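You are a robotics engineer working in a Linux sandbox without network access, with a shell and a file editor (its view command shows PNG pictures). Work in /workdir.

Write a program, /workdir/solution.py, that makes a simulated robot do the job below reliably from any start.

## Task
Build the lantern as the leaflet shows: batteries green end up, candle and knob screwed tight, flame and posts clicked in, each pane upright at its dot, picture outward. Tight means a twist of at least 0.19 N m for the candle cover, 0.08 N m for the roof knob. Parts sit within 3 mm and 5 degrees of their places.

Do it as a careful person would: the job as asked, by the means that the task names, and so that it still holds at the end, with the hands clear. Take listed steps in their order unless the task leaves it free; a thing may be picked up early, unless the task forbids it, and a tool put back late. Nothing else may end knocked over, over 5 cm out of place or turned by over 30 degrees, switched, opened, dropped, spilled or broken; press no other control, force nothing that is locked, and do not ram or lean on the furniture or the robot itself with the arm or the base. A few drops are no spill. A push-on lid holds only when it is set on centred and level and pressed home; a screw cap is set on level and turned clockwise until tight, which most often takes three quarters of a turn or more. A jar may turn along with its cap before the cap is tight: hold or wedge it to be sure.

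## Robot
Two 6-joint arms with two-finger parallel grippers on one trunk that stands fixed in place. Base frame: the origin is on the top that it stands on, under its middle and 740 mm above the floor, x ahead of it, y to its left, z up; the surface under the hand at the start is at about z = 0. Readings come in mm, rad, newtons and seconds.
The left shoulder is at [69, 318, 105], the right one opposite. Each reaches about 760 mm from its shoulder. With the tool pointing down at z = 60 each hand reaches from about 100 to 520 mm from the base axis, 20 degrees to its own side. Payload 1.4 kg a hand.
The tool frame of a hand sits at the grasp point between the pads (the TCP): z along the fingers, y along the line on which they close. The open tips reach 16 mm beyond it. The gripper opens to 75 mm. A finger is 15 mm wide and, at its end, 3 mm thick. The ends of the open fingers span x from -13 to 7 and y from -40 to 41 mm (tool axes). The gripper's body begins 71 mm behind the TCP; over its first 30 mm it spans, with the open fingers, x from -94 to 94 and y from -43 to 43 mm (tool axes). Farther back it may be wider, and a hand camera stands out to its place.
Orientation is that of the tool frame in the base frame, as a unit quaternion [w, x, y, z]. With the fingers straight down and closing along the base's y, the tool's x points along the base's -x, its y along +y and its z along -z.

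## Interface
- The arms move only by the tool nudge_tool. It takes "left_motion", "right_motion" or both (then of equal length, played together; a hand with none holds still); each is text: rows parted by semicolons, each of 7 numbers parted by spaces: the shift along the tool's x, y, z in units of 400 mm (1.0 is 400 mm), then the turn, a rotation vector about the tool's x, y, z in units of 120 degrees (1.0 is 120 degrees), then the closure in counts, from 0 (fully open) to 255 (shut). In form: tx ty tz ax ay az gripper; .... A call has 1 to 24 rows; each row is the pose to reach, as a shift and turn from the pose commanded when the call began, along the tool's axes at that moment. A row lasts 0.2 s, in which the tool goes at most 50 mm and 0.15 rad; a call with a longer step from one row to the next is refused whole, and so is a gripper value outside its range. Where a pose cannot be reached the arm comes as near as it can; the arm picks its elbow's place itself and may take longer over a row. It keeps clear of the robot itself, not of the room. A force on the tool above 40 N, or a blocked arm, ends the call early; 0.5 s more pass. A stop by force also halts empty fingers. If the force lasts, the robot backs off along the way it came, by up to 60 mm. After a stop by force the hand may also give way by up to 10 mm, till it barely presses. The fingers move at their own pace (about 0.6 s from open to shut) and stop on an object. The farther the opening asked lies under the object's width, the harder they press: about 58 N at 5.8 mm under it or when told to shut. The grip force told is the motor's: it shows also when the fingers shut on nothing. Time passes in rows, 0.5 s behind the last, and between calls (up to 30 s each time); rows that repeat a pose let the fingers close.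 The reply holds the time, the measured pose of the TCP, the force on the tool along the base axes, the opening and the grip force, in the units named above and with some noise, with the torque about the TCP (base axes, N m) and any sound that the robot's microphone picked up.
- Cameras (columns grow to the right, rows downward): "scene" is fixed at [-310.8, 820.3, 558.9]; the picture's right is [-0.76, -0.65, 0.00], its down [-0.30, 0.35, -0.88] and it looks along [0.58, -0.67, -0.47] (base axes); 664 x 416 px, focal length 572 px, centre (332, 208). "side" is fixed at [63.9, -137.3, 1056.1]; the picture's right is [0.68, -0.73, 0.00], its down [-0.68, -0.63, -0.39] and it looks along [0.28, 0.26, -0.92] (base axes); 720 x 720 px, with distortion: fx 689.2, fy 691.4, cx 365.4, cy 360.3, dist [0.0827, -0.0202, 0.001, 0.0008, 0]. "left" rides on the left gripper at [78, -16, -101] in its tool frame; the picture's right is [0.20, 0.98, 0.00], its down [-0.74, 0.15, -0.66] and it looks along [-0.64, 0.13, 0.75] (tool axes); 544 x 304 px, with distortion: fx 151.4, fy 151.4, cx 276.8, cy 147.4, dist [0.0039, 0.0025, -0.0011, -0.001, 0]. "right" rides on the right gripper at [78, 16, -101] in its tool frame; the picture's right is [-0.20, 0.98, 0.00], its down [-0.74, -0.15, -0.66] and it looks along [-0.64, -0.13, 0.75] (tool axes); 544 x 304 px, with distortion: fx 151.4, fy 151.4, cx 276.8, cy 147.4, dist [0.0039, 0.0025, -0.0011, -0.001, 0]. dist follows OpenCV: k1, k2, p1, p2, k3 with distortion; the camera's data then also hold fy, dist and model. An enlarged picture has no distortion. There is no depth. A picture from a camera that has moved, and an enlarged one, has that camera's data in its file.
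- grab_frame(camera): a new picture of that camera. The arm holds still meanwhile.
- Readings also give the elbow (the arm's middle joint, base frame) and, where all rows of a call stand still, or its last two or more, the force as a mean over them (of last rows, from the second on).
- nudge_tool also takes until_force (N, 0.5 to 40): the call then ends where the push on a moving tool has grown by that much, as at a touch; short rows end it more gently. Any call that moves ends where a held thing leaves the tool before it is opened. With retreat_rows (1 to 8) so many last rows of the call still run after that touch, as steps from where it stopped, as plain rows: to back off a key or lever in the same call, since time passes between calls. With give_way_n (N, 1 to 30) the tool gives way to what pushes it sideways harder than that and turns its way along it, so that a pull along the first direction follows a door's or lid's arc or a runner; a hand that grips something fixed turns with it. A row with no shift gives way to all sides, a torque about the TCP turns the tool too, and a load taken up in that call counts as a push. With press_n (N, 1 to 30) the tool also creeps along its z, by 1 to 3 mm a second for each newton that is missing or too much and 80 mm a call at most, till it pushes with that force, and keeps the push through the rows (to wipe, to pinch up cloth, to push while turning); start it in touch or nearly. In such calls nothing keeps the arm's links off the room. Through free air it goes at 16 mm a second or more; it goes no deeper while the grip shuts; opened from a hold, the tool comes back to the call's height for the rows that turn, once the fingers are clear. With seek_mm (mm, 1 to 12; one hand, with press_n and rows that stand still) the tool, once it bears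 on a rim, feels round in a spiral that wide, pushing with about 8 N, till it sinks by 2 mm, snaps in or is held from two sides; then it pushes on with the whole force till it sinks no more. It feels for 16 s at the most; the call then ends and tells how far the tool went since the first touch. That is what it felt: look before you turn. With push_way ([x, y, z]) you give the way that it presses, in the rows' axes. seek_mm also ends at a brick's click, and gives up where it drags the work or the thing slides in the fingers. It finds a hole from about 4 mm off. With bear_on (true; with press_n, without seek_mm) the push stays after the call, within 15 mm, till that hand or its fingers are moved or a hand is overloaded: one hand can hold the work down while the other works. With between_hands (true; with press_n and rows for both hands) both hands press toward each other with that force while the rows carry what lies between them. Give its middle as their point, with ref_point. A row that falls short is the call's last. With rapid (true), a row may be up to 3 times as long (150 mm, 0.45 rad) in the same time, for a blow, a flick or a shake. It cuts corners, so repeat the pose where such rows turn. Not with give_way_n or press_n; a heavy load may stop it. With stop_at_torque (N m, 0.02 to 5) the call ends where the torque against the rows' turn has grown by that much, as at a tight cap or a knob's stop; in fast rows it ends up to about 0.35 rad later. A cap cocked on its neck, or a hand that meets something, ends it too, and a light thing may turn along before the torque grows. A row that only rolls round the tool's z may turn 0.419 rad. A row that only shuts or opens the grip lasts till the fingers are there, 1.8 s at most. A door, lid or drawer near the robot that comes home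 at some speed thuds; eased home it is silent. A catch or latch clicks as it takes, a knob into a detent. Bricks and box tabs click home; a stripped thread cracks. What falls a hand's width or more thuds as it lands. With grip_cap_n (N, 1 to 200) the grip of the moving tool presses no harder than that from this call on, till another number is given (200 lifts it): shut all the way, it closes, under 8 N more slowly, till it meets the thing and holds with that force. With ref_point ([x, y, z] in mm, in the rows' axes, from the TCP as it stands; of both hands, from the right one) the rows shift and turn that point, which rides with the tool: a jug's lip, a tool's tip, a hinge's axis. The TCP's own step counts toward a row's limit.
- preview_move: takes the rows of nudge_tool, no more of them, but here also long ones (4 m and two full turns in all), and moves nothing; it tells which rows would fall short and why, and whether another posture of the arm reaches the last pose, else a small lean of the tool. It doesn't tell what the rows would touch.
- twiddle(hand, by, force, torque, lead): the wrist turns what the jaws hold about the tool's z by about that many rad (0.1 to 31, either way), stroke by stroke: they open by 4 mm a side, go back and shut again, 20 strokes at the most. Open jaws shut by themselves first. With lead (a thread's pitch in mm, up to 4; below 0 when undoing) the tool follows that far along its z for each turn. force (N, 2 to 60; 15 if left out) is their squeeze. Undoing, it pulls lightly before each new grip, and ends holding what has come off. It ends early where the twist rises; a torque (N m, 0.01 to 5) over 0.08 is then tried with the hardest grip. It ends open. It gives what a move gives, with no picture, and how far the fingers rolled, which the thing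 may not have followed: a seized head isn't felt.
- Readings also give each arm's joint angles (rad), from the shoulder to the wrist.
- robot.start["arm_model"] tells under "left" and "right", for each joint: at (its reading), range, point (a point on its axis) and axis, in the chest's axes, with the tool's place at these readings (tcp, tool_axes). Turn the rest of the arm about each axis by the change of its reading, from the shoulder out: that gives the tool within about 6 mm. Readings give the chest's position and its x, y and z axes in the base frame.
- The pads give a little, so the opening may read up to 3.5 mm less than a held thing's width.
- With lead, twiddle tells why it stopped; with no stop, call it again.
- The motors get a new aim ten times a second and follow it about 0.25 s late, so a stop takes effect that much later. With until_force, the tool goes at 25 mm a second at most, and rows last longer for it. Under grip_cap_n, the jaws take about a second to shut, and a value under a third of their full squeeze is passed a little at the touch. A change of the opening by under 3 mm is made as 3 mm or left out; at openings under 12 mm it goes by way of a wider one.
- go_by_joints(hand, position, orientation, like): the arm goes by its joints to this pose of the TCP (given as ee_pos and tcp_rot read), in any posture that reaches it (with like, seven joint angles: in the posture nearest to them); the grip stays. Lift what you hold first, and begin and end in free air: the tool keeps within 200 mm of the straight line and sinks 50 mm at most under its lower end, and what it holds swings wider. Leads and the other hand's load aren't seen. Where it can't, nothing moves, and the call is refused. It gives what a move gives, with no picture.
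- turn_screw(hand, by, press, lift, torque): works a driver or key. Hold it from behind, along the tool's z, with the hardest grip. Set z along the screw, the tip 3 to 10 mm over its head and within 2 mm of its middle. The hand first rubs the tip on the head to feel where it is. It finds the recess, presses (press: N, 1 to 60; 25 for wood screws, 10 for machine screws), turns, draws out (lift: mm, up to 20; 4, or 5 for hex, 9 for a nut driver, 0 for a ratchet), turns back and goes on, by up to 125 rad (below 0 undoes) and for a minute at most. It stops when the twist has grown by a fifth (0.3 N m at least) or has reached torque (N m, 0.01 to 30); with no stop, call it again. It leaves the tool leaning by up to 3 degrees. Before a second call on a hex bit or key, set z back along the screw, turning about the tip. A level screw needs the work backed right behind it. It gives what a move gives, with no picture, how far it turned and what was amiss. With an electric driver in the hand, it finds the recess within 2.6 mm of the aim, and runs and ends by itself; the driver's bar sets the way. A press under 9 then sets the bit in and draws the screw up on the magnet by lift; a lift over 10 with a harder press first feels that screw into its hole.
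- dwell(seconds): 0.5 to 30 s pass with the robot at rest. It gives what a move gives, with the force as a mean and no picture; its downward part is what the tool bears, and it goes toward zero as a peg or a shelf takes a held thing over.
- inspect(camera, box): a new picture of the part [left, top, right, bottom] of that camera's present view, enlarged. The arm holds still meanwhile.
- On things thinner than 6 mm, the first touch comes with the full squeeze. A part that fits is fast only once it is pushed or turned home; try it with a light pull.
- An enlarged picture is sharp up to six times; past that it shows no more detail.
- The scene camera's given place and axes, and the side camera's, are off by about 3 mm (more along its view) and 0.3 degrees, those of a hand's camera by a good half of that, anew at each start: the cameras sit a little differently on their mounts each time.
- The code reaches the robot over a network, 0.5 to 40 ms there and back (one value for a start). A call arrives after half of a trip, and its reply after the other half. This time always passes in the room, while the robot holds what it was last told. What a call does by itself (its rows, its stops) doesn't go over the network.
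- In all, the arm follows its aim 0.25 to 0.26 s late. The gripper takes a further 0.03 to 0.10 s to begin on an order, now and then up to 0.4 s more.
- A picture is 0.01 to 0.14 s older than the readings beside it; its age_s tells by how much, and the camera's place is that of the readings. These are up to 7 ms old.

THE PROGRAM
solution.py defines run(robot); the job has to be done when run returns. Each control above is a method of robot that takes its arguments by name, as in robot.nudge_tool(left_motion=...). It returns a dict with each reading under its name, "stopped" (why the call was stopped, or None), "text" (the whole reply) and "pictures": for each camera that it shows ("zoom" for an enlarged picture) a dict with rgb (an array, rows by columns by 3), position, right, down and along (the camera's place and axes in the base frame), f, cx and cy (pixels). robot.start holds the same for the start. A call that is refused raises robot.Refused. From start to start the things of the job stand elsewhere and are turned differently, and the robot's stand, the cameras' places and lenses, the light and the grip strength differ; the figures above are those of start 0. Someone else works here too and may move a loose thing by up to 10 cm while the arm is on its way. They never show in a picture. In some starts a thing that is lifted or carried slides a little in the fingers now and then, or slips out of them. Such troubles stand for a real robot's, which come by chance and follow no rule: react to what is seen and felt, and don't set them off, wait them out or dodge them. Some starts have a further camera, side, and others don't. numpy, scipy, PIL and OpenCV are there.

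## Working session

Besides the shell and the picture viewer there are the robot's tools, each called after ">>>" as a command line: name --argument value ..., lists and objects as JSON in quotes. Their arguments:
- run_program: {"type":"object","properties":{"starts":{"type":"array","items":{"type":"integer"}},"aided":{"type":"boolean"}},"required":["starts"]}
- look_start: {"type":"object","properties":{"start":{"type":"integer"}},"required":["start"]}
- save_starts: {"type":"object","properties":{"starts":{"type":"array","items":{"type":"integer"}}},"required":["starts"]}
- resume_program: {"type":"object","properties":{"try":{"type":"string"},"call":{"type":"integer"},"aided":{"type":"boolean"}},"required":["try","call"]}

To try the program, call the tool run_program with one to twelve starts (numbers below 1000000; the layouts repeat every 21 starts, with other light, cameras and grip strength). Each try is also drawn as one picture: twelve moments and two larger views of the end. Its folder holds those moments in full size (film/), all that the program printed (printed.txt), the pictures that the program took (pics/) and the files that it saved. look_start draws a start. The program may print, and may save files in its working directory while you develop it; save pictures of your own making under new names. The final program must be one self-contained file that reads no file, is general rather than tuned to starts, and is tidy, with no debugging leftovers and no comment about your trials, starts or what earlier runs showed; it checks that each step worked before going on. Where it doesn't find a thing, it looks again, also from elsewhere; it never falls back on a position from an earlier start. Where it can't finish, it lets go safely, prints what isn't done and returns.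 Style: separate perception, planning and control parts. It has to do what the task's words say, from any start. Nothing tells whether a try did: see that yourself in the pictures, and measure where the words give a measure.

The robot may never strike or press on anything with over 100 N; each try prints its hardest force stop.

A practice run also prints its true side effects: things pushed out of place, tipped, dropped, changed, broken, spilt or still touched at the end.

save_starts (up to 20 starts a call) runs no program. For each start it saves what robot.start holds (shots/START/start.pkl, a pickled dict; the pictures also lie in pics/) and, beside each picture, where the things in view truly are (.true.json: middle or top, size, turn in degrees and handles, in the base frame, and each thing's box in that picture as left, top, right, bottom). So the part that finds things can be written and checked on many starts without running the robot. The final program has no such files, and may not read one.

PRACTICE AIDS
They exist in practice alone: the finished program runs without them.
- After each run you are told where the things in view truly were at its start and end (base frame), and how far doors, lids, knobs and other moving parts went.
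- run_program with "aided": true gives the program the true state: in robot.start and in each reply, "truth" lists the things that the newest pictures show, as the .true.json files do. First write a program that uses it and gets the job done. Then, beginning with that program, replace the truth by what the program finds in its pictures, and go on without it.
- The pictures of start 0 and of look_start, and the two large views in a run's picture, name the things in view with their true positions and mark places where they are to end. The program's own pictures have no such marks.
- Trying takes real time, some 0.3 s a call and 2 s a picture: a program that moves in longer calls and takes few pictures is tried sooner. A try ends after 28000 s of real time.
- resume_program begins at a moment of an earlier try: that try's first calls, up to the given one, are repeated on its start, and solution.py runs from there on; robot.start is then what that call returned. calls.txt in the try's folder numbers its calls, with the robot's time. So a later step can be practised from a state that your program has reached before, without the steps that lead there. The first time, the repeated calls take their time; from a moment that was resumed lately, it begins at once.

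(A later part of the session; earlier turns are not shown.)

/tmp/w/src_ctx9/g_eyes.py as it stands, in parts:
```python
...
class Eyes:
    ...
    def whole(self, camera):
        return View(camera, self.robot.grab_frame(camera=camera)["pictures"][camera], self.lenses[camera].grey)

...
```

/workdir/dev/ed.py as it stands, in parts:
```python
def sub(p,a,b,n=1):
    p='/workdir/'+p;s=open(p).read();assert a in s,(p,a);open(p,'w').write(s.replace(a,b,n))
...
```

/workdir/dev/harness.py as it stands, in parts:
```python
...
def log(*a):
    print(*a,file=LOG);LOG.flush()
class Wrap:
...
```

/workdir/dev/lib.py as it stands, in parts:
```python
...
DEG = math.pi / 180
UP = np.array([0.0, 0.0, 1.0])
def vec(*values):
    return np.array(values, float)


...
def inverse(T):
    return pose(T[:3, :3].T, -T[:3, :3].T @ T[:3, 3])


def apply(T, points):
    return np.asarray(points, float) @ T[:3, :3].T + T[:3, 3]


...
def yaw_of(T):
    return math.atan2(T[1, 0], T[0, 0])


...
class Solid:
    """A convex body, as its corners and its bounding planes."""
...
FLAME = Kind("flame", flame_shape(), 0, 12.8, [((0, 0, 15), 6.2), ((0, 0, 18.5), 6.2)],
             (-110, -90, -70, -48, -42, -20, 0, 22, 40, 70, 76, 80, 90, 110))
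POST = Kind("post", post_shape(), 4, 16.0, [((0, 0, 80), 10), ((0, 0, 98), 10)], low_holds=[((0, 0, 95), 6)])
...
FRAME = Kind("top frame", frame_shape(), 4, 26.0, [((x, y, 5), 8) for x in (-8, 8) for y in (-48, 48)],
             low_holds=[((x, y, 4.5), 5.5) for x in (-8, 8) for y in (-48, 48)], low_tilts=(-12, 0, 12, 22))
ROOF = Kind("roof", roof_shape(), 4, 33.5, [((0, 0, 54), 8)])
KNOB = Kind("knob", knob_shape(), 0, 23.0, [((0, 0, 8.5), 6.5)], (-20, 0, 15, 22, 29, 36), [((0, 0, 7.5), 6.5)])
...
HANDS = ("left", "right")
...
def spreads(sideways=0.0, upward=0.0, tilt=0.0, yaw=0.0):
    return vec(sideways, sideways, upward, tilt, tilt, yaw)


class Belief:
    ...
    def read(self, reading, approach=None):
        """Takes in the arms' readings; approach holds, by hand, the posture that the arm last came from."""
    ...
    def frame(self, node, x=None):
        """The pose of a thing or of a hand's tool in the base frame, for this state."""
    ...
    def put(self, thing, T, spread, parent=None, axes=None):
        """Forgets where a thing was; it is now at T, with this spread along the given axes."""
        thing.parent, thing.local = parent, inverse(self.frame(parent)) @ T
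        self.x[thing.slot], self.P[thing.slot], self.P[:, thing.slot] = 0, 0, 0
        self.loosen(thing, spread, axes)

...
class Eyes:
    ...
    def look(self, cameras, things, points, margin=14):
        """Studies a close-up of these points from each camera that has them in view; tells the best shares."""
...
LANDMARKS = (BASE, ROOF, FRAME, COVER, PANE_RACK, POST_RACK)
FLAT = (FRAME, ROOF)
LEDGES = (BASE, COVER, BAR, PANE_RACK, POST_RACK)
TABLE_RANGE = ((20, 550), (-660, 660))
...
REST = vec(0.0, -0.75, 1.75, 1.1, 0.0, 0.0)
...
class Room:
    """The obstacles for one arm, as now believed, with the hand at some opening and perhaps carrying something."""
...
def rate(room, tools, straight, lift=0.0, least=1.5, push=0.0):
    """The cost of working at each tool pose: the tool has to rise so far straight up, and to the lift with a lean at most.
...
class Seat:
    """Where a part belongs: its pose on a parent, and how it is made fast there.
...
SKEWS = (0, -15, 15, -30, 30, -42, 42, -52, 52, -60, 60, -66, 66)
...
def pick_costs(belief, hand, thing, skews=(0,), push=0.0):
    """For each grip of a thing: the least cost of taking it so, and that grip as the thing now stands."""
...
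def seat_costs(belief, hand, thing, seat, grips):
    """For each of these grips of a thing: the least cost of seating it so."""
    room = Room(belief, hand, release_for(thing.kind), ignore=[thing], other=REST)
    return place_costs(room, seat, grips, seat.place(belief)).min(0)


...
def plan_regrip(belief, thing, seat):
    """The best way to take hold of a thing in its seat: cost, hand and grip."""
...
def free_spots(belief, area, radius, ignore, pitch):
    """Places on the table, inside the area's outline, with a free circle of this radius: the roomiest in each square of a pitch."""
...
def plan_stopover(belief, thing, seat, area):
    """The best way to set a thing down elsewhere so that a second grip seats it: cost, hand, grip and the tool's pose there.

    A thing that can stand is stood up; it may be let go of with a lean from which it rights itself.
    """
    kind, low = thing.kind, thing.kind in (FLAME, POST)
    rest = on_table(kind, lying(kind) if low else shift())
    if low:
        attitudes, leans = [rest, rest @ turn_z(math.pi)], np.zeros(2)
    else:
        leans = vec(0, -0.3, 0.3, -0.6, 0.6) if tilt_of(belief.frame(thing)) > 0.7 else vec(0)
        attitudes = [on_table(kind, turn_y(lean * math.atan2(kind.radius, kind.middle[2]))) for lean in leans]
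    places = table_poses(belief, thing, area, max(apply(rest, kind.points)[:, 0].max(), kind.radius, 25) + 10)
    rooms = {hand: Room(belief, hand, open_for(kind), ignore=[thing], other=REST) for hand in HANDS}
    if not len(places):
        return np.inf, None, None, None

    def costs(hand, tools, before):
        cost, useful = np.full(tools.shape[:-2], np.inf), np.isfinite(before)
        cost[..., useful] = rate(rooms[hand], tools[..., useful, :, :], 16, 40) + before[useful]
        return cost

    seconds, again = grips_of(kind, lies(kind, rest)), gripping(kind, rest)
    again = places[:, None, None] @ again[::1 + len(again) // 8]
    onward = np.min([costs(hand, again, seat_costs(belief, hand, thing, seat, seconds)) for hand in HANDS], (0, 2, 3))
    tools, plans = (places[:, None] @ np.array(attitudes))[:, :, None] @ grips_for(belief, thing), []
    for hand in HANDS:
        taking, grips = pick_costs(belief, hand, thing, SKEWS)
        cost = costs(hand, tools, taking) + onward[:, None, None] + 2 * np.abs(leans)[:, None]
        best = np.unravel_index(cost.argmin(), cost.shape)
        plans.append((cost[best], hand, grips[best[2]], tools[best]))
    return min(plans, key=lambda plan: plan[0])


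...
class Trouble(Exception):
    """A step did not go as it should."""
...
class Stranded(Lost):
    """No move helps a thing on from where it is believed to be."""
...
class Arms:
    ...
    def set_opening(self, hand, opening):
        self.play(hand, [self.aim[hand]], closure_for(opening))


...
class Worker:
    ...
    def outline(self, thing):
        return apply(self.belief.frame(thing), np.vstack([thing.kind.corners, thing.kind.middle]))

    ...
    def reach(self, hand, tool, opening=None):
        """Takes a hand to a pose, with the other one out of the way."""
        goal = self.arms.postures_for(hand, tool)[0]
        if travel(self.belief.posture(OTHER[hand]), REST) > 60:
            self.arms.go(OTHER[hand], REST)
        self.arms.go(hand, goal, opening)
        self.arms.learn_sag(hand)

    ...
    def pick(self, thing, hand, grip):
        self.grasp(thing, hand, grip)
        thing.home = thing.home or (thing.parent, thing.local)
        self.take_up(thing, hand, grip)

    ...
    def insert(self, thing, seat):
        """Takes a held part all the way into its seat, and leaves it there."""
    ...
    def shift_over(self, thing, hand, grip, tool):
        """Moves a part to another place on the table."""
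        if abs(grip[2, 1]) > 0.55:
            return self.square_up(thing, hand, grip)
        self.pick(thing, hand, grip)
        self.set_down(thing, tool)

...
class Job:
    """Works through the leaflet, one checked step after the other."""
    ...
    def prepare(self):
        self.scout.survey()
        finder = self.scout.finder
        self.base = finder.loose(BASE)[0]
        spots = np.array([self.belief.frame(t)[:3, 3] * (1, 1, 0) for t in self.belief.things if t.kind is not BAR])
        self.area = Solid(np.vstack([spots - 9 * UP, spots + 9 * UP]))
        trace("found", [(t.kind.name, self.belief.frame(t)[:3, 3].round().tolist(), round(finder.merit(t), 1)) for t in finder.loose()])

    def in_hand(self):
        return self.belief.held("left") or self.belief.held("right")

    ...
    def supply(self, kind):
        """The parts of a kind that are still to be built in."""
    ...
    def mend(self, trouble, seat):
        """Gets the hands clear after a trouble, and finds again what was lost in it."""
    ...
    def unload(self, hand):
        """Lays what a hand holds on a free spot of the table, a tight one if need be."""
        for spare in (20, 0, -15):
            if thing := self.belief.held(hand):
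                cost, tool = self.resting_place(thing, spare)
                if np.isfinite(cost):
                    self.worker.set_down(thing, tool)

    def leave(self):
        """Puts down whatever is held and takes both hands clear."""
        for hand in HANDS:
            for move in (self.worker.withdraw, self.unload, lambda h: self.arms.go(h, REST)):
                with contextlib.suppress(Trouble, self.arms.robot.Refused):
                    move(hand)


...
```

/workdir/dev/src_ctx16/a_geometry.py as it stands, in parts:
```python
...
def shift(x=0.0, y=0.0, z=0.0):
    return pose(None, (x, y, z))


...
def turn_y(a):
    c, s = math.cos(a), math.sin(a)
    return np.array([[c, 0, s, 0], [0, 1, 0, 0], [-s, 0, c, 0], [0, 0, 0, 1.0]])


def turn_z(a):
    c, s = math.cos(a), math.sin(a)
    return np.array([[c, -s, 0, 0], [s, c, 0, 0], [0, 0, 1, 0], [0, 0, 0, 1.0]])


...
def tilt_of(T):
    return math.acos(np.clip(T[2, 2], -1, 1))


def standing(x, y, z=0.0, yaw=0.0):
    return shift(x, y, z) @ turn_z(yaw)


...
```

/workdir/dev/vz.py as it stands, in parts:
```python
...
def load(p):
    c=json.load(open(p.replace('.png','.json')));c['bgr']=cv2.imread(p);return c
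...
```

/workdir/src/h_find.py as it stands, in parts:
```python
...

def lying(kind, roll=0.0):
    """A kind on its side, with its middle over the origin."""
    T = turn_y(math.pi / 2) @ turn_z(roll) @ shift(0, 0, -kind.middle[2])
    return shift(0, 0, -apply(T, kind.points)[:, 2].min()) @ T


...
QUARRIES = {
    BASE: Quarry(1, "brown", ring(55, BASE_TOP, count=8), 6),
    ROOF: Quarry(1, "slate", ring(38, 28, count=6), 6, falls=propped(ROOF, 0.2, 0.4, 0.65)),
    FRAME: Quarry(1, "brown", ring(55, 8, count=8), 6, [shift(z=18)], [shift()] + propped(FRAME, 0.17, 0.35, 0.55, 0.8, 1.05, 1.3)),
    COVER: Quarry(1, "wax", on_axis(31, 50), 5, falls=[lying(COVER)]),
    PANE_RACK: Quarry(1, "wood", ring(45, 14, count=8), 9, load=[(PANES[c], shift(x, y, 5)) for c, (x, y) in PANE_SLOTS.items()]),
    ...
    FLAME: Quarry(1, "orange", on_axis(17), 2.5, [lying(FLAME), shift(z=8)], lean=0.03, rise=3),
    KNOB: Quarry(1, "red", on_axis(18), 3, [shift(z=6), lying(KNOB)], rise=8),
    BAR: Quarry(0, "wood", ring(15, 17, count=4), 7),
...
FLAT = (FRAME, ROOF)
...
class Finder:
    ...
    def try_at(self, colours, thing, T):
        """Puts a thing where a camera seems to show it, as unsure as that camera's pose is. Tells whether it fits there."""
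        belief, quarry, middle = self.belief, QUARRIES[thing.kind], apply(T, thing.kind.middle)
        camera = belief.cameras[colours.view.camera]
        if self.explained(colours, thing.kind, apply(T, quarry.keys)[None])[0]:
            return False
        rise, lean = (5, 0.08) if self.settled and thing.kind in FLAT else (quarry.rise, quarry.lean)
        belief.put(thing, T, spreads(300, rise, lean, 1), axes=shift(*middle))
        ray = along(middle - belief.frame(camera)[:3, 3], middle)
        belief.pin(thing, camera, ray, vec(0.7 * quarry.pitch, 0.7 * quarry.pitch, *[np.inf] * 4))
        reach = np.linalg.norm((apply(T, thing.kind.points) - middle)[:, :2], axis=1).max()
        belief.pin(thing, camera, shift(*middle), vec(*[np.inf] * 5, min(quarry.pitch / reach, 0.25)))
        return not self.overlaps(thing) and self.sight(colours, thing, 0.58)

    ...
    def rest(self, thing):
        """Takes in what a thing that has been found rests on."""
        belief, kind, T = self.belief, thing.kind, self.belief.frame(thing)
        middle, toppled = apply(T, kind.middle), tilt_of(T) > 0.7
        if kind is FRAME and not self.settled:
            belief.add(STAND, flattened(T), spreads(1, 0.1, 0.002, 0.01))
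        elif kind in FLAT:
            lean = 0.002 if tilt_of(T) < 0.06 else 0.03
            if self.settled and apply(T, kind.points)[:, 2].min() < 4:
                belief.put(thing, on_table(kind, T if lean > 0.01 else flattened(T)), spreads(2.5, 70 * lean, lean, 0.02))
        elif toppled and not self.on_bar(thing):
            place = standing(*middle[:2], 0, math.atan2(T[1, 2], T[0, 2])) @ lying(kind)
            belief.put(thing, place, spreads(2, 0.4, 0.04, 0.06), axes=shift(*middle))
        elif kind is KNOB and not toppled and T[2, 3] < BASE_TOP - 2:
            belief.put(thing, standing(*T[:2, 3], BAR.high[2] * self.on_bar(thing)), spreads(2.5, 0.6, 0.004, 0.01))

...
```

```bash
cd /workdir && sed -n 215,466p src/k_skills.py; cat /tmp/t2.py; cat dev/drop.py; cat dev/falls.py
```

```text
        seat.local = seat.local @ likenesses(kind)[cost.argmin()]
        self.reach(hand, self.tool_for(thing, seat, top + 14))
        self.touched(thing, seat, 2)
        shares = self.study_joint([hand], thing, seat)
        lower = postures(belief.foot(hand), np.array([self.tool_for(thing, seat, z) for z in (0, top / 2)]))
        self.watch(hand, apply(seat.place(belief), (0, 0, top + kind.low[2])), [thing, seat.parent], lower)
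        self.confirm([OTHER[hand]], thing, seat, shares)

    def gauge(self, thing, seat, touched=0.0):
        """Looks with both hands' cameras how far a held part is from its seat, after a contact that was so hard."""
        self.touched(thing, seat, touched)
        self.study_joint([thing.parent, OTHER[thing.parent]], thing, seat)
        return self.offset(thing, seat)

    def aim(self, thing, seat, mouth):
        """Brings a held part to hang just over an opening, well centred. Tells its height."""
        self.arms.hover(thing.parent, self.tool_for(thing, seat, mouth + 4.5), step=8)
        for leeway in (0.0, 0.15, 0.3, 1.5, 3.0):
            aside, height = self.gauge(thing, seat)
            trace("aim", (aside, height - mouth))
            if aside < seat.play + leeway and height < mouth + 6.5 + 3 * leeway:
                return height
            self.arms.creep(thing.parent, self.tool_for(thing, seat, mouth + 3))
        raise Trouble(f"the {thing.kind.name} cannot be brought over its seat")

    def enter(self, thing, seat, mouth):
        """Feels a held part into an opening, lifting and aiming anew when it lands on the rim."""
        arms, hand, snug = self.arms, thing.parent, thing.kind in (FLAME, KNOB)
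        for _ in range(8):
            height = self.aim(thing, seat, mouth)
            arms.creep(hand, self.tool_for(thing, seat, height - 0.5), self.tool_for(thing, seat, mouth - 4.5))
            for newtons in (0, 4, 8):
                if newtons:
                    arms.press(hand, apply(self.belief.frame(thing), (0, 0, 0)), newtons)
                aside, height = self.gauge(thing, seat, 1)
                trace("down", newtons, (aside, height - mouth))
                if height < mouth - 2.5 and aside < 2.5:
                    return
                if snug and (height < mouth - 0.8 and aside < 1.2 or newtons == 8 and aside < 0.6):
                    return
                if aside > seat.play + 0.8:
                    break
        raise Trouble(f"the {thing.kind.name} does not go in")

    def lower(self, thing, seat, goal):
        """Slides a part that has entered down to this height."""
        height = self.offset(thing, seat)[1]
        while height > goal + 30:
            self.arms.line(thing.parent, self.tool_for(thing, seat, height - 28), step=5)
            before, height = height, self.gauge(thing, seat, 1)[1]
            trace("lower", self.offset(thing, seat))
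            if height > before - 8:
                raise Trouble(f"the {thing.kind.name} is stuck")
        self.arms.line(thing.parent, self.tool_for(thing, seat, goal), step=4)

    def push_home(self, thing, seat):
        """Pushes a held part down, harder each time, until it has clicked or has come to its floor."""
        arms, hand = self.arms, thing.parent
        for newtons in (12, 20, 27, 33) if seat.clicks else (3, 8, 16):
            if seat.clicks and tilt_of(self.belief.frame(thing)) > 4 * DEG:
                arms.creep(hand, self.tool_for(thing, seat, self.offset(thing, seat)[1]))
            stopped = arms.press(hand, apply(self.belief.frame(thing), (0, 0, 0)), newtons)
            arms.relax(hand)
            height, clicked = self.gauge(thing, seat, 2)[1], arms.clicks > self.clicks_before
            trace("push", newtons, self.offset(thing, seat), clicked, round(tilt_of(self.belief.frame(thing)) / DEG))
            if height < 1.5 and (clicked or not seat.clicks) or height < 0.5 and newtons > 30:
                return True
            if stopped:
                break
        return False

    def fasten(self, thing, seat):
        """Pushes or screws home a held part that is in its seat, and lets go of it."""
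        seat.fast = False
        thing.tried.append(self.belief.frame(thing.parent))
        try:
            seat.fast = self.screw(thing, seat) if seat.twist else self.push_home(thing, seat)
        finally:
            if thing.parent in HANDS:
                self.release(thing, seat)

    def insert(self, thing, seat):
        """Takes a held part all the way into its seat, and leaves it there."""
        self.approach(thing, seat)
        self.clicks_before = self.arms.clicks
        for mouth in seat.mouths:
            if mouth != seat.mouths[0]:
                self.lower(thing, seat, mouth + 8)
            self.enter(thing, seat, mouth)
        if not seat.clicks and not seat.twist or self.offset(thing, seat)[1] > 7:
            self.lower(thing, seat, -2)
        self.fasten(thing, seat)

    def refit(self, thing, seat, hand, grip):
        """Takes hold again of a part that is in its seat but not home, and fastens it."""
        belief = self.belief
        T = belief.frame(thing)
        lower = postures(belief.foot(hand), np.array([shift(0, 0, z) @ T @ grip for z in (0, 40)]))
        self.grasp(thing, hand, grip)
        self.take_hold(thing, hand, grip)
        seat.local = seat.local @ turn_z(yaw_of(inverse(seat.place(belief)) @ belief.frame(thing)) * (thing.kind.folds == 0))
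        self.clicks_before = self.arms.clicks
        try:
            self.watch(hand, T[:3, 3], [thing, seat.parent], lower)
        finally:
            self.fasten(thing, seat)

    def stand(self, thing, tool):
        """Lowers a held part onto the table, with the tool about at this pose."""
        belief, arms, hand, kind = self.belief, self.arms, thing.parent, thing.kind

        def above(height):
            return shift(0, 0, height) @ on_table(kind, tool @ thing.local) @ inverse(thing.local)

        self.reach(hand, above(30))
        self.eyes.look([hand], [thing], self.outline(thing))
        arms.hover(hand, above(7))
        arms.line(hand, above(-2.5), step=2)
        arms.relax(hand)
        T = belief.frame(thing)
        belief.put(thing, on_table(kind, T if tilt_of(T) > 0.7 else flattened(T)), spreads(3, 0.3, 0.02, 0.06))

    def set_down(self, thing, tool):
        """Leaves a held part on the table."""
        hand = thing.parent
        self.stand(thing, tool)
        self.let_go(thing, hand)
        self.check([hand], thing)

    def straighten(self, thing, tool):
        """Rests a part that has slid in the fingers on the table, and takes it again as it was taken at first."""
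        hand = thing.parent
        self.stand(thing, tool)
        self.arms.set_opening(hand, release_for(thing.kind))
        self.eyes.look([hand], [thing], self.outline(thing))
        self.arms.creep(hand, self.belief.frame(thing) @ self.grip, step=4)
        self.shut(thing, hand)
        self.take_up(thing, hand, self.grip)

    def square_up(self, thing, hand, grip):
        """Turns a lying part that is met askew by nearly shutting the fingers on it; a squeeze might shoot it away."""
        belief, kind = self.belief, thing.kind
        self.straddle(thing, hand, grip)
        for gap in (12, 7, 2):
            self.arms.set_opening(hand, kind.width + gap)
        belief.put(thing, on_table(kind, squeezed(kind, belief.frame(thing), belief.frame(hand), grip)), spreads(4, 0.3, 0.02, 0.4))
        self.let_go(thing, hand)
        self.check([hand], thing)

    def shift_over(self, thing, hand, grip, tool):
        """Moves a part to another place on the table."""
        if abs(grip[2, 1]) > 0.55:
            return self.square_up(thing, hand, grip)
        self.pick(thing, hand, grip)
        self.set_down(thing, tool)

    # ---- turning

    def arc(self, tool, centre, angle, room, proven=0.0):
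        """Poses of a tool round an upright axis, as far toward this angle as the arm has room or has proven to have."""
        steps = np.arange(1, int(abs(angle) / 0.1) + 1) * math.copysign(0.1, angle)
        tools = shift(*centre) @ turns(2, steps) @ shift(*-centre) @ tool
        Q = postures(room.foot, tools)
        own, slack = room.own_gap(np.nan_to_num(Q)), room.slack(Q)
        able = (slack > 0.05) & (Q[:, 2] > 0.5) & (room.clearance(np.nan_to_num(Q)) > 2) & (own >= np.minimum(own[:1], 16))
        passable = able | (np.abs(steps) < proven) & (slack > 0.01)
        ends = np.flatnonzero(able[:np.argmin(np.append(passable, False))])
        return tools[:ends.max(initial=-1) + 1]

    def regrip(self, thing, seat, room, gone):
        """Lets go of a part on its thread, after having turned it so far, and takes it again as far back as the arm goes."""
        belief, arms, hand = self.belief, self.arms, thing.parent

        def facing():
            T = belief.frame(thing)
            return T @ turn_z(yaw_of(inverse(T) @ belief.frame(hand) @ inverse(self.grip)))

        arms.relax(hand)
        belief.put(thing, seat.place(belief) @ shift(0, 0, self.offset(thing, seat)[1]), spreads(0.2, 0.4, 0.005), seat.parent)
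        seat.occupant = thing
        arms.set_opening(hand, open_for(thing.kind))
        T = facing()
        tools = self.arc(T @ self.grip, T[:3, 3], 4.2, room, gone)
        if len(tools):
            self.arms.swing(hand, tools, T[:3, 3])
        self.touched(thing, seat)
        self.confirm([OTHER[hand], hand], thing, seat)
        thing.local = inverse(belief.frame(seat.parent)) @ facing()
        arms.creep(hand, belief.frame(thing) @ self.grip)
        self.shut(thing, hand)
        self.take_hold(thing, hand, self.grip)

    def screw(self, thing, seat):
        """Turns a held part down its thread until it stands still under the seat's twist.

        The hand's push holds the lantern on the table, so the twist stays below what turns the lantern along.
        It gives up a grip in which the arm has hardly any room to turn.
        """
        belief, hand, base = self.belief, thing.parent, root_of(seat.parent)
        room = Room(belief, hand, open_for(thing.kind), ignore=[thing])
        firm = 45 * seat.twist - 2
        newtons, turned, height = 4.0, [0.0], self.offset(thing, seat)[1]
        while sum(turned) < 25 + 70 / seat.pitch and newtons < firm + 13:
            centre, free = belief.frame(thing)[:3, 3], ((height - 0.6) / seat.pitch - 0.25) * 2 * math.pi
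            span = 0.25 if newtons >= firm else np.clip(free / 2, 0.5, 4.2)
            tools = self.arc(belief.frame(hand), centre, -span - 0.01, room)
            stroke, stopped = 0.1 * len(tools), None
            if len(tools) >= 2:
                turned[-1] += stroke
                before, dragged = inverse(belief.frame(base)) @ belief.frame(thing), 0.3 * stroke * (stroke < 0.8)
                stopped = self.arms.swing(hand, tools, centre, newtons)
                felt = self.arms.reply[hand + "_ft_torque"][2]
                belief.put(base, belief.frame(base) @ turn_z(-dragged), spreads(1.5, 0.1, 0.002, max(dragged, 0.05)))
                self.touched(thing, seat)
                self.confirm([OTHER[hand], hand], thing, seat)
                gained = stroke + wrap(yaw_of(before) - yaw_of(inverse(belief.frame(base)) @ belief.frame(thing)) - stroke)
                height = self.offset(thing, seat)[1]
                trace("screw", (stroke, gained, felt, height))
                if gained < 0.3 * stroke and not stopped:
                    if newtons >= firm and felt >= seat.twist * (0.75 if newtons > firm + 3 else 1):
                        print(f"The {seat.name} stands still under a twist of {felt:.2f} N m.")
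                        return height < 1.1
                    newtons = max(newtons + 4, firm)
                elif height < 0.3 * seat.pitch - 0.1 or gained < 0.7 * stroke:
                    newtons = max(newtons, firm)
            if stopped or stroke < span - 0.1:
                if len(turned) > 3 and sum(turned[-3:]) < 0.9:
                    break
                self.regrip(thing, seat, room, 0.0 if stopped else turned[-1])
                turned.append(0.0)
        return False

    def slide(self, base, handles, goal):
        """Slides the lantern over the table to a pose, by one of the handles."""
        belief, arms = self.belief, self.arms
        for stretch in range(5):
            distance, angle = gap_between(belief.frame(base), goal)
            if distance < 10 and angle < 0.12:
                return
            hand, handle, grip, path = plan_slide(belief, base, handles, goal)
            if hand is None and stretch:
                return
            if hand is None:
                raise Trouble("the lantern cannot be slid")
            self.grasp(handle, hand, grip)
            start, tool = belief.frame(base), belief.frame(hand)
            self.arms.swing(hand, path @ inverse(path[0]) @ tool, tool[:3, 3])
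            arms.relax(hand)
            belief.put(base, flattened(belief.frame(hand) @ inverse(tool) @ start), spreads(3, 0.1, 0.002, 0.04))
            self.let_go(handle, hand)
            self.check([hand, "scene"], base)
            trace("slid", gap_between(belief.frame(base), goal))
import sys,os;sys.path.insert(0,'/workdir/dev');os.chdir('/tmp/w')
import lib,harness,numpy as np
from lib import *
belief,seat=harness.load('/workdir/runs/067_start213/cp/142.pkl')
room=Room(belief,'right',75)
q=belief.posture('right');print(q,room.clearance(q),belief.joint_error('right'))
for s in belief.fixtures: print(s.corners.min(0),s.corners.max(0))
f=[t for t in belief.things if t.kind is FRAME][0]
c,h,g=plan_regrip(belief,f,seat);goal=postures(room.foot,shift(0,0,40)@belief.frame(f)@g)[0];print(goal)
Q=np.linspace(q,goal,15);print(room.clearance(Q,0.36))
c,r=arm_balls(room.foot,q[None],room.tool_balls);g=room.gaps(c[0],r);k=np.argsort(g)[:6];print(np.column_stack([k,c[0][k],r[k],g[k]]),len(r))
belief.fixtures[-3]=keep_out(-338.35,-1,230,250);belief.fixtures[-1]=keep_out(709.9,1,230,250);belief.fixtures[-2]=keep_out(614.9,1,45,130);belief.fixtures[-4]=keep_out(-243,-1,45,130)
print(belief.fixtures[-3].planes,belief.fixtures[-1].planes)
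room=Room(belief,'right',75);print(room.clearance(Q,0.36));print(route(room,q,goal),route(room,REST,goal))
import os,sys
exec(open('/workdir/dev/whole.py').read())
import numpy as np
PLANS=eval(open('/workdir/dev/drops.txt').read())
PLAN=list(PLANS.get(int(os.getcwd().split('start')[-1]),[]))
def due(thing,phase):
    for p in PLAN:
        if thing and p[0] in thing.kind.name and p[1]==phase:
            PLAN.remove(p);log('     TROUBLE FORCED DROP',p);return True
def drop(arms,hand):
    arms.set_opening(hand,min(arms.belief.opening[hand]+8,75));arms.set_opening(hand,0)
_take_up=lib.Worker.take_up
def take_up(self,thing,hand,grip):
    if due(thing,'stay'):
        self.take_hold(thing,hand,grip);self.arms.set_opening(hand,min(self.belief.opening[hand]+8,75));self.lift(hand,40);self.arms.set_opening(hand,0)
    if due(thing,'end'): raise SystemExit
    if due(thing,'low'):
        self.take_hold(thing,hand,grip);self.arms.line(hand,lib.shift(0,0,7)@self.belief.frame(hand));drop(self.arms,hand)
    _take_up(self,thing,hand,grip)
    if due(thing,'lift'): drop(self.arms,hand)
lib.Worker.take_up=take_up
_follow=lib.Arms.follow
def follow(self,hand,path,*a,**k):
    held=self.belief.held(hand)
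    for p in PLAN:
        if held and p[0] in held.kind.name and isinstance(p[1],float):
            due(held,p[1]);Q=np.vstack([self.belief.posture(hand),path]);s=np.append(0,np.cumsum(lib.travel(Q[1:],Q[:-1])));at=p[1]*s[-1]
            _follow(self,hand,list(Q[1:][s[1:]<at])+[np.array([np.interp(at,s,c) for c in Q.T])],*a,**k)
            log('     TROUBLE at',self.belief.frame(held)[:3,3]);drop(self,hand)
    if due(self.belief.held(hand),'carry'):
        _follow(self,hand,[(self.belief.posture(hand)+path[0])/2],*a,**k);drop(self,hand)
    _follow(self,hand,path,*a,**k)
lib.Arms.follow=follow
_aim=lib.Worker.aim
def aim(self,thing,seat,mouth):
    if due(thing,'seat'): drop(self.arms,thing.parent)
    return _aim(self,thing,seat,mouth)
lib.Worker.aim=aim
ONLY=[p for p in PLAN if isinstance(p,str)];PLAN=[p for p in PLAN if not isinstance(p,str)]
_steps=lib.leaflet_steps
def steps(base):
    for s in _steps(base):
        if not ONLY or any(o in s.name for o in ONLY): yield s
lib.leaflet_steps=steps
import os,sys
exec(open('/workdir/dev/whole.py').read())
import numpy as np,math
from lib import *
START=int(os.getcwd().split('start')[-1]);rng=np.random.default_rng(START)
def take(job,thing,seat):
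    for k in range(5):
        try:
            cost,hand,grip=plan_regrip(job.belief,thing,seat);log('TEST plan',thing.kind.name,cost,hand)
            if not np.isfinite(cost): raise Stranded(thing)
            job.worker.pick(thing,hand,grip)
            share=job.eyes.look([hand],[thing],job.worker.outline(thing)).get(thing,0)
            log('TEST picked',thing.kind.name,'share',share,'tries',k+1);return hand
        except (Trouble,job.arms.robot.Refused) as t:
            log('TEST trouble',repr(t))
            try: job.mend(t if isinstance(t,Trouble) else Trouble(t),seat)
            except Trouble as t: log('TEST trouble2',repr(t));return None
def run(robot):
    robot=harness.Wrap(robot);job=Job(robot);b=job.belief
    try:
        job.prepare()
        for kind in (FRAME,ROOF):
            thing=job.supply(kind)[0];seat=Seat(kind,job.base,shift(0,0,POST_TOP),(7,),1.1,[job.base]);home=b.frame(thing)[:3,3]
            for n in range(4):
                hand=take(job,thing,seat)
                if hand is None: log('TEST FAIL pick',kind.name);break
                if n==3:
                    job.unload(hand);break
                props=[t for t in b.things if t.kind in ((STAND,BAR,BASE) if n else (STAND,))]
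                for _ in range(200):
                    prop=props[rng.integers(len(props))];a=rng.uniform(0,7);r=rng.uniform(25,70) + 50*(prop.kind is BASE)
                    spot=b.frame(prop)[:3,3]+vec(r*math.cos(a),r*math.sin(a),rng.uniform(60,110))
                    tool=standing(*spot,rng.uniform(0,7))@inverse(thing.local)
                    others=[t for t in b.things if t.kind not in (STAND,BAR,BASE) and t is not thing and t.parent is None]
                    if rate(Room(b,hand,other=REST),tool,5,5,least=25)<4 and all(norm((b.frame(t)[:3,3]-spot)[:2])>80+0.6*t.kind.radius for t in others): break
                else: log('TEST no spot');job.unload(hand);break
                job.worker.reach(hand,tool);log('TEST FORCED drop',kind.name,'on',prop.kind.name,spot)
                try:
                    job.arms.set_opening(hand,b.opening[hand]+10);job.arms.set_opening(hand,0)
                except Dropped as t:
                    t0=harness.Wrap.calls
                    try: job.mend(t,seat)
                    except Trouble as t: log('TEST FAIL find',repr(t));break
                    T=b.frame(thing);log('TEST found',kind.name,apply(T,kind.middle),'tilt',round(tilt_of(T)/DEG),'calls',harness.Wrap.calls-t0)
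                else: log('TEST not dropped');job.unload(hand)
        job.leave()
    except Exception:
        log(traceback.format_exc())
```

```bash
cd /workdir && grep -n "lying(" src/*.py | cut -c1-160 && python - <<'E'
import sys;sys.path.insert(0,'dev')
from ed import sub
p='src/h_find.py'
sub(p,'''def lying(kind, roll=0.0):
    """A kind on its side, with its middle over the origin."""
    T = turn_y(math.pi / 2) @ turn_z(roll) @ shift(0, 0, -kind.middle[2])''','''def lying(kind, tilt=math.pi / 2):
    """A kind on its side, with its middle over the origin."""
    T = turn_y(tilt) @ shift(0, 0, -kind.middle[2])''')
sub(p,'''[shift(z=6), lying(KNOB)], rise=8),''','''[shift(z=6), lying(KNOB)], [lying(KNOB, 2.15)], rise=8),''')
sub(p,'''            place = standing(*middle[:2], 0, math.atan2(T[1, 2], T[0, 2])) @ lying(kind)
''','''            attitude = min(QUARRIES[kind].rests + QUARRIES[kind].falls, key=lambda A: abs(tilt_of(A) - tilt_of(T)))
            place = standing(*middle[:2], 0, math.atan2(T[1, 2], T[0, 2])) @ lying(kind, max(tilt_of(attitude), math.pi / 2))
''')
sub(p,'''        rise, lean = (5, 0.08) if self.settled and thing.kind in FLAT else (quarry.rise, quarry.lean)
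''','''        rise, lean = (5, 0.08) if self.settled and thing.kind in FLAT or tilt_of(T) > 2 else (quarry.rise, quarry.lean)
''')
E
grep -n "def tilt_of" -A4 src/a_geometry.py; dev/build.sh; ls runs/068_start301/cp | sort -n | tail -8; cat dev/whole.py
```

```text
src/h_find.py:7:def lying(kind, roll=0.0):
src/h_find.py:47:    COVER: Quarry(1, "wax", on_axis(31, 50), 5, falls=[lying(COVER)]),
src/h_find.py:50:    BATTERY: Quarry(3, "lime", on_axis(44), 2.5, falls=[lying(BATTERY), shift(z=5)]),
src/h_find.py:51:    FLAME: Quarry(1, "orange", on_axis(17), 2.5, [lying(FLAME), shift(z=8)], lean=0.03, rise=3),
src/h_find.py:52:    KNOB: Quarry(1, "red", on_axis(18), 3, [shift(z=6), lying(KNOB)], rise=8),
src/h_find.py:54:    POST: Quarry(0, "brown", on_axis(25, 50, 75, 100), 3.5, [shift(z=19)], [lying(POST), shift(z=12)], lean=0.04),
src/h_find.py:328:            place = standing(*middle[:2], 0, math.atan2(T[1, 2], T[0, 2])) @ lying(kind)
src/i_plan.py:404:    rest = on_table(kind, lying(kind) if low else shift())
101:def tilt_of(T):
102-    return math.acos(np.clip(T[2, 2], -1, 1))
103-
104-
105-def standing(x, y, z=0.0, yaw=0.0):
779.pkl
848.pkl
939.pkl
1117.pkl
1291.pkl
1467.pkl
1642.pkl
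1816.pkl
import sys,traceback,time;sys.path.insert(0,'/workdir/dev')
import lib,harness
from harness import log
_complete=lib.Job.complete
def complete(self,seat):
    _complete(self,seat);log(f'=== t{harness.Wrap.sim:.0f} c{harness.Wrap.calls} real{time.time()-harness.T0:.0f} cpu{time.process_time():.0f} {self.doing}')
lib.Job.complete=complete
_mend=lib.Job.mend
def mend(self,trouble,seat):
    log(''.join(traceback.format_tb(trouble.__traceback__)).count('\n')*'' + ' < '.join(f'{f.name}:{f.lineno}' for f in traceback.extract_tb(trouble.__traceback__)[::-1]))
    try: harness.checkpoint((self.belief,seat),'trouble')
    except Exception as e: log('no checkpoint',e)
    _mend(self,trouble,seat)
lib.Job.mend=mend
def run(robot):
    robot=harness.Wrap(robot)
    try: lib.run(robot)
    except Exception:
        log(traceback.format_exc());raise
    log(f'=== END t{harness.Wrap.sim:.0f} c{harness.Wrap.calls} real{time.time()-harness.T0:.0f} cpu{time.process_time():.0f}')
```

```bash
mkdir -p /tmp/w; cat > /tmp/t3.py <<'E'
import sys,os;sys.path.insert(0,'/workdir/dev');os.chdir('/tmp/w')
import lib,harness,numpy as np,time
from lib import *
belief,seat=harness.load('/workdir/runs/068_start301/cp/1117.pkl')
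knob=[t for t in belief.things if t.kind is KNOB][0];knob.lost=False;knob.tried=[]
spots=np.array([belief.frame(t)[:3,3]*(1,1,0) for t in belief.things]+[vec(150,-100,0),vec(150,400,0),vec(450,-100,0)])
area=Solid(np.vstack([spots-9*UP,spots+9*UP]))
for t in belief.things:
    if t.parent is None: print(t.kind.name,belief.frame(t)[:3,3].round(),round(yaw_of(belief.frame(t))/DEG))
for xy in ((328,50),(400,200),(200,-120),(450,-100)):
  for tilt in (math.pi/2,2.15):
    out=[]
    for yaw in range(0,360,45):
        belief.put(knob,standing(*xy,0,yaw*DEG)@lying(KNOB,tilt),spreads(1))
        c,h,g,tool=plan_stopover(belief,knob,seat,area)
        p=min(pick_costs(belief,h,knob,SKEWS)[0].min() for h in HANDS)
        out.append(f'{c:5.1f}/{p:5.1f}')
    print(xy,round(tilt,2),*out)
E
python /tmp/t3.py
```

```text
base [266. 211.   0.] -99
knob [316.  37.  23.] 48
bar [273. -17.   0.] 83
post rack [480. 445.  -0.] 94
pane rack [341. 449.   0.] -100
bar [ 206. -375.    0.] 0
stand [448. -40.   0.] 98
(328, 50) 1.57   7.9/  1.7  11.5/  5.3  17.3/  9.8  10.5/  1.3   7.4/  0.8  13.4/  2.2  16.3/ 10.2   9.1/  2.9
(328, 50) 2.15   inf/ 10.9   inf/  2.9   inf/ 10.3   inf/  4.7   inf/  1.5   inf/  7.1   inf/  1.9   inf/  7.8
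(400, 200) 1.57  11.2/  4.9   7.2/  0.9   7.3/  0.9  13.5/  5.8  15.6/  9.5   7.5/  1.1   7.2/  0.9  13.5/  7.2
(400, 200) 2.15   inf/  inf   inf/  6.5   inf/  3.7   inf/ 10.2   inf/ 10.4   inf/  4.6   inf/  0.7   inf/  7.9
(200, -120) 1.57   7.1/  0.9   7.5/  0.9   7.1/  0.8   7.2/  0.8   7.3/  0.8   7.4/  0.8   8.4/  0.8   7.7/  1.0
(200, -120) 2.15   inf/  7.3   inf/  4.4   inf/  0.6   inf/  0.7   inf/  0.9   inf/  1.4   inf/  9.0   inf/ 11.9
(450, -100) 1.57  18.7/ 12.0  15.4/  9.6   7.4/  1.5   7.2/  0.9   8.9/  2.4   7.3/  1.4   7.4/  0.9  11.6/  2.9
(450, -100) 2.15   inf/  inf   inf/  7.9   inf/  0.8   inf/  0.6   inf/  5.1   inf/  1.3   inf/  6.1   inf/ 11.5
```

```bash
cd /workdir && python - <<'E'
import sys;sys.path.insert(0,'dev')
from ed import sub
p='src/i_plan.py'
sub(p,'''    A thing that can stand is stood up; it may be let go of with a lean from which it rights itself.
    """
    kind, low = thing.kind, thing.kind in (FLAME, POST)
''','''    A thing that can stand is stood up; it may be let go of with a lean from which it rights itself.
    One that lies head down is only laid level, for another stopover.
    """
    kind, tilt = thing.kind, tilt_of(belief.frame(thing))
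    low = kind in (FLAME, POST) or tilt > HEAD_DOWN
''')
sub(p,'''if tilt_of(belief.frame(thing)) > 0.7 else vec(0)''','''if tilt > 0.7 else vec(0)''')
sub(p,'''    onward = np.min([costs(hand, again, seat_costs(belief, hand, thing, seat, seconds)) for hand in HANDS], (0, 2, 3))
''','''    seating = {hand: np.zeros(len(seconds)) if tilt > HEAD_DOWN else seat_costs(belief, hand, thing, seat, seconds) for hand in HANDS}
    onward = np.min([costs(hand, again, seating[hand]) for hand in HANDS], (0, 2, 3))
''')
p='src/h_find.py'
sub(p,'tilt_of(T) > 2 else','tilt_of(T) > HEAD_DOWN else')
sub(p,'FLAT = (FRAME, ROOF)\n','FLAT, HEAD_DOWN = (FRAME, ROOF), 1.9\n')
E
dev/build.sh; python /tmp/t3.py | tail -8
cat > dev/knobs.py <<'E'
import os,sys
exec(open('/workdir/dev/whole.py').read())
import numpy as np,math
from lib import *
START=int(os.getcwd().split('start')[-1]);rng=np.random.default_rng(START)
def take(job,thing,seat):
    for k in range(9):
        try:
            T=job.belief.frame(thing)
            if tilt_of(T)>0.7:
                cost,*stop=plan_stopover(job.belief,thing,seat,job.area);log('TEST stopover',cost,round(tilt_of(T)/DEG))
                if not np.isfinite(cost): raise Stranded(thing)
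                job.worker.shift_over(thing,*stop);continue
            cost,hand,grip=plan_regrip(job.belief,thing,seat);log('TEST plan',thing.kind.name,cost,hand)
            if not np.isfinite(cost): raise Stranded(thing)
            job.worker.pick(thing,hand,grip)
            share=job.eyes.look([hand],[thing],job.worker.outline(thing)).get(thing,0)
            log('TEST picked',thing.kind.name,'share',share,'tries',k+1);return hand
        except (Trouble,job.arms.robot.Refused) as t:
            log('TEST trouble',repr(t))
            try: job.mend(t if isinstance(t,Trouble) else Trouble(t),seat)
            except Trouble as t: log('TEST trouble2',repr(t));return None
            if job.in_hand(): job.unload(job.in_hand().parent)
def run(robot):
    robot=harness.Wrap(robot);job=Job(robot);b=job.belief
    try:
        job.prepare();kind=KNOB
        thing=job.supply(kind)[0];seat=Seat(kind,job.base,shift(0,0,197.7),(7.5,),0.6,[job.base],twist=0.2,pitch=0.95);home=b.frame(thing)[:3,3]*(1,1,0)
        for n in range(5):
            hand=take(job,thing,seat)
            if hand is None: log('TEST FAIL pick',kind.name);break
            if n==4:
                job.unload(hand);break
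            spots=free_spots(b,job.area,35,[thing],20)
            for _ in range(300):
                spot=spots[rng.integers(len(spots))]+vec(0,0,rng.uniform(70,200))
                tool=standing(*spot,rng.uniform(0,7))@turn_y(rng.uniform(-.3,.3))@inverse(thing.local)
                if rate(Room(b,hand,other=REST),tool,5,5,least=25)<4: break
            else: log('TEST no spot');job.unload(hand);break
            job.worker.reach(hand,tool);log('TEST FORCED drop',kind.name,spot)
            try:
                job.arms.set_opening(hand,b.opening[hand]+10);job.arms.set_opening(hand,0)
            except Dropped as t:
                t0=harness.Wrap.calls
                try: job.mend(t,seat)
                except Trouble as t: log('TEST FAIL find',repr(t));break
                T=b.frame(thing);log('TEST found',kind.name,apply(T,kind.middle),'tilt',round(tilt_of(T)/DEG),'calls',harness.Wrap.calls-t0)
            else: log('TEST not dropped');job.unload(hand)
        job.leave()
    except Exception:
        log(traceback.format_exc())
E
cp dev/knobs.py solution.py
```

```text
(328, 50) 1.57   7.9/  1.7  11.5/  5.3  17.3/  9.8  10.5/  1.3   7.4/  0.8  13.4/  2.2  16.3/ 10.2   9.1/  2.9
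(328, 50) 2.15  12.2/ 10.9   4.2/  2.9  11.6/ 10.3   6.0/  4.7   2.9/  1.5   8.4/  7.1   3.3/  1.9   9.1/  7.8
(400, 200) 1.57  11.2/  4.9   7.2/  0.9   7.3/  0.9  13.5/  5.8  15.6/  9.5   7.5/  1.1   7.2/  0.9  13.5/  7.2
(400, 200) 2.15   inf/  inf   7.8/  6.5   5.1/  3.7  11.6/ 10.2  11.8/ 10.4   5.9/  4.6   2.1/  0.7   9.3/  7.9
(200, -120) 1.57   7.1/  0.9   7.5/  0.9   7.1/  0.8   7.2/  0.8   7.3/  0.8   7.4/  0.8   8.4/  0.8   7.7/  1.0
(200, -120) 2.15   8.6/  7.3   5.8/  4.4   2.0/  0.6   2.0/  0.7   2.2/  0.9   2.7/  1.4  10.3/  9.0  13.3/ 11.9
(450, -100) 1.57  18.7/ 12.0  15.4/  9.6   7.4/  1.5   7.2/  0.9   8.9/  2.4   7.3/  1.4   7.4/  0.9  11.6/  2.9
(450, -100) 2.15   inf/  inf   9.3/  7.9   2.2/  0.8   2.0/  0.6   6.4/  5.1   2.6/  1.3   7.4/  6.1  12.9/ 11.5
```

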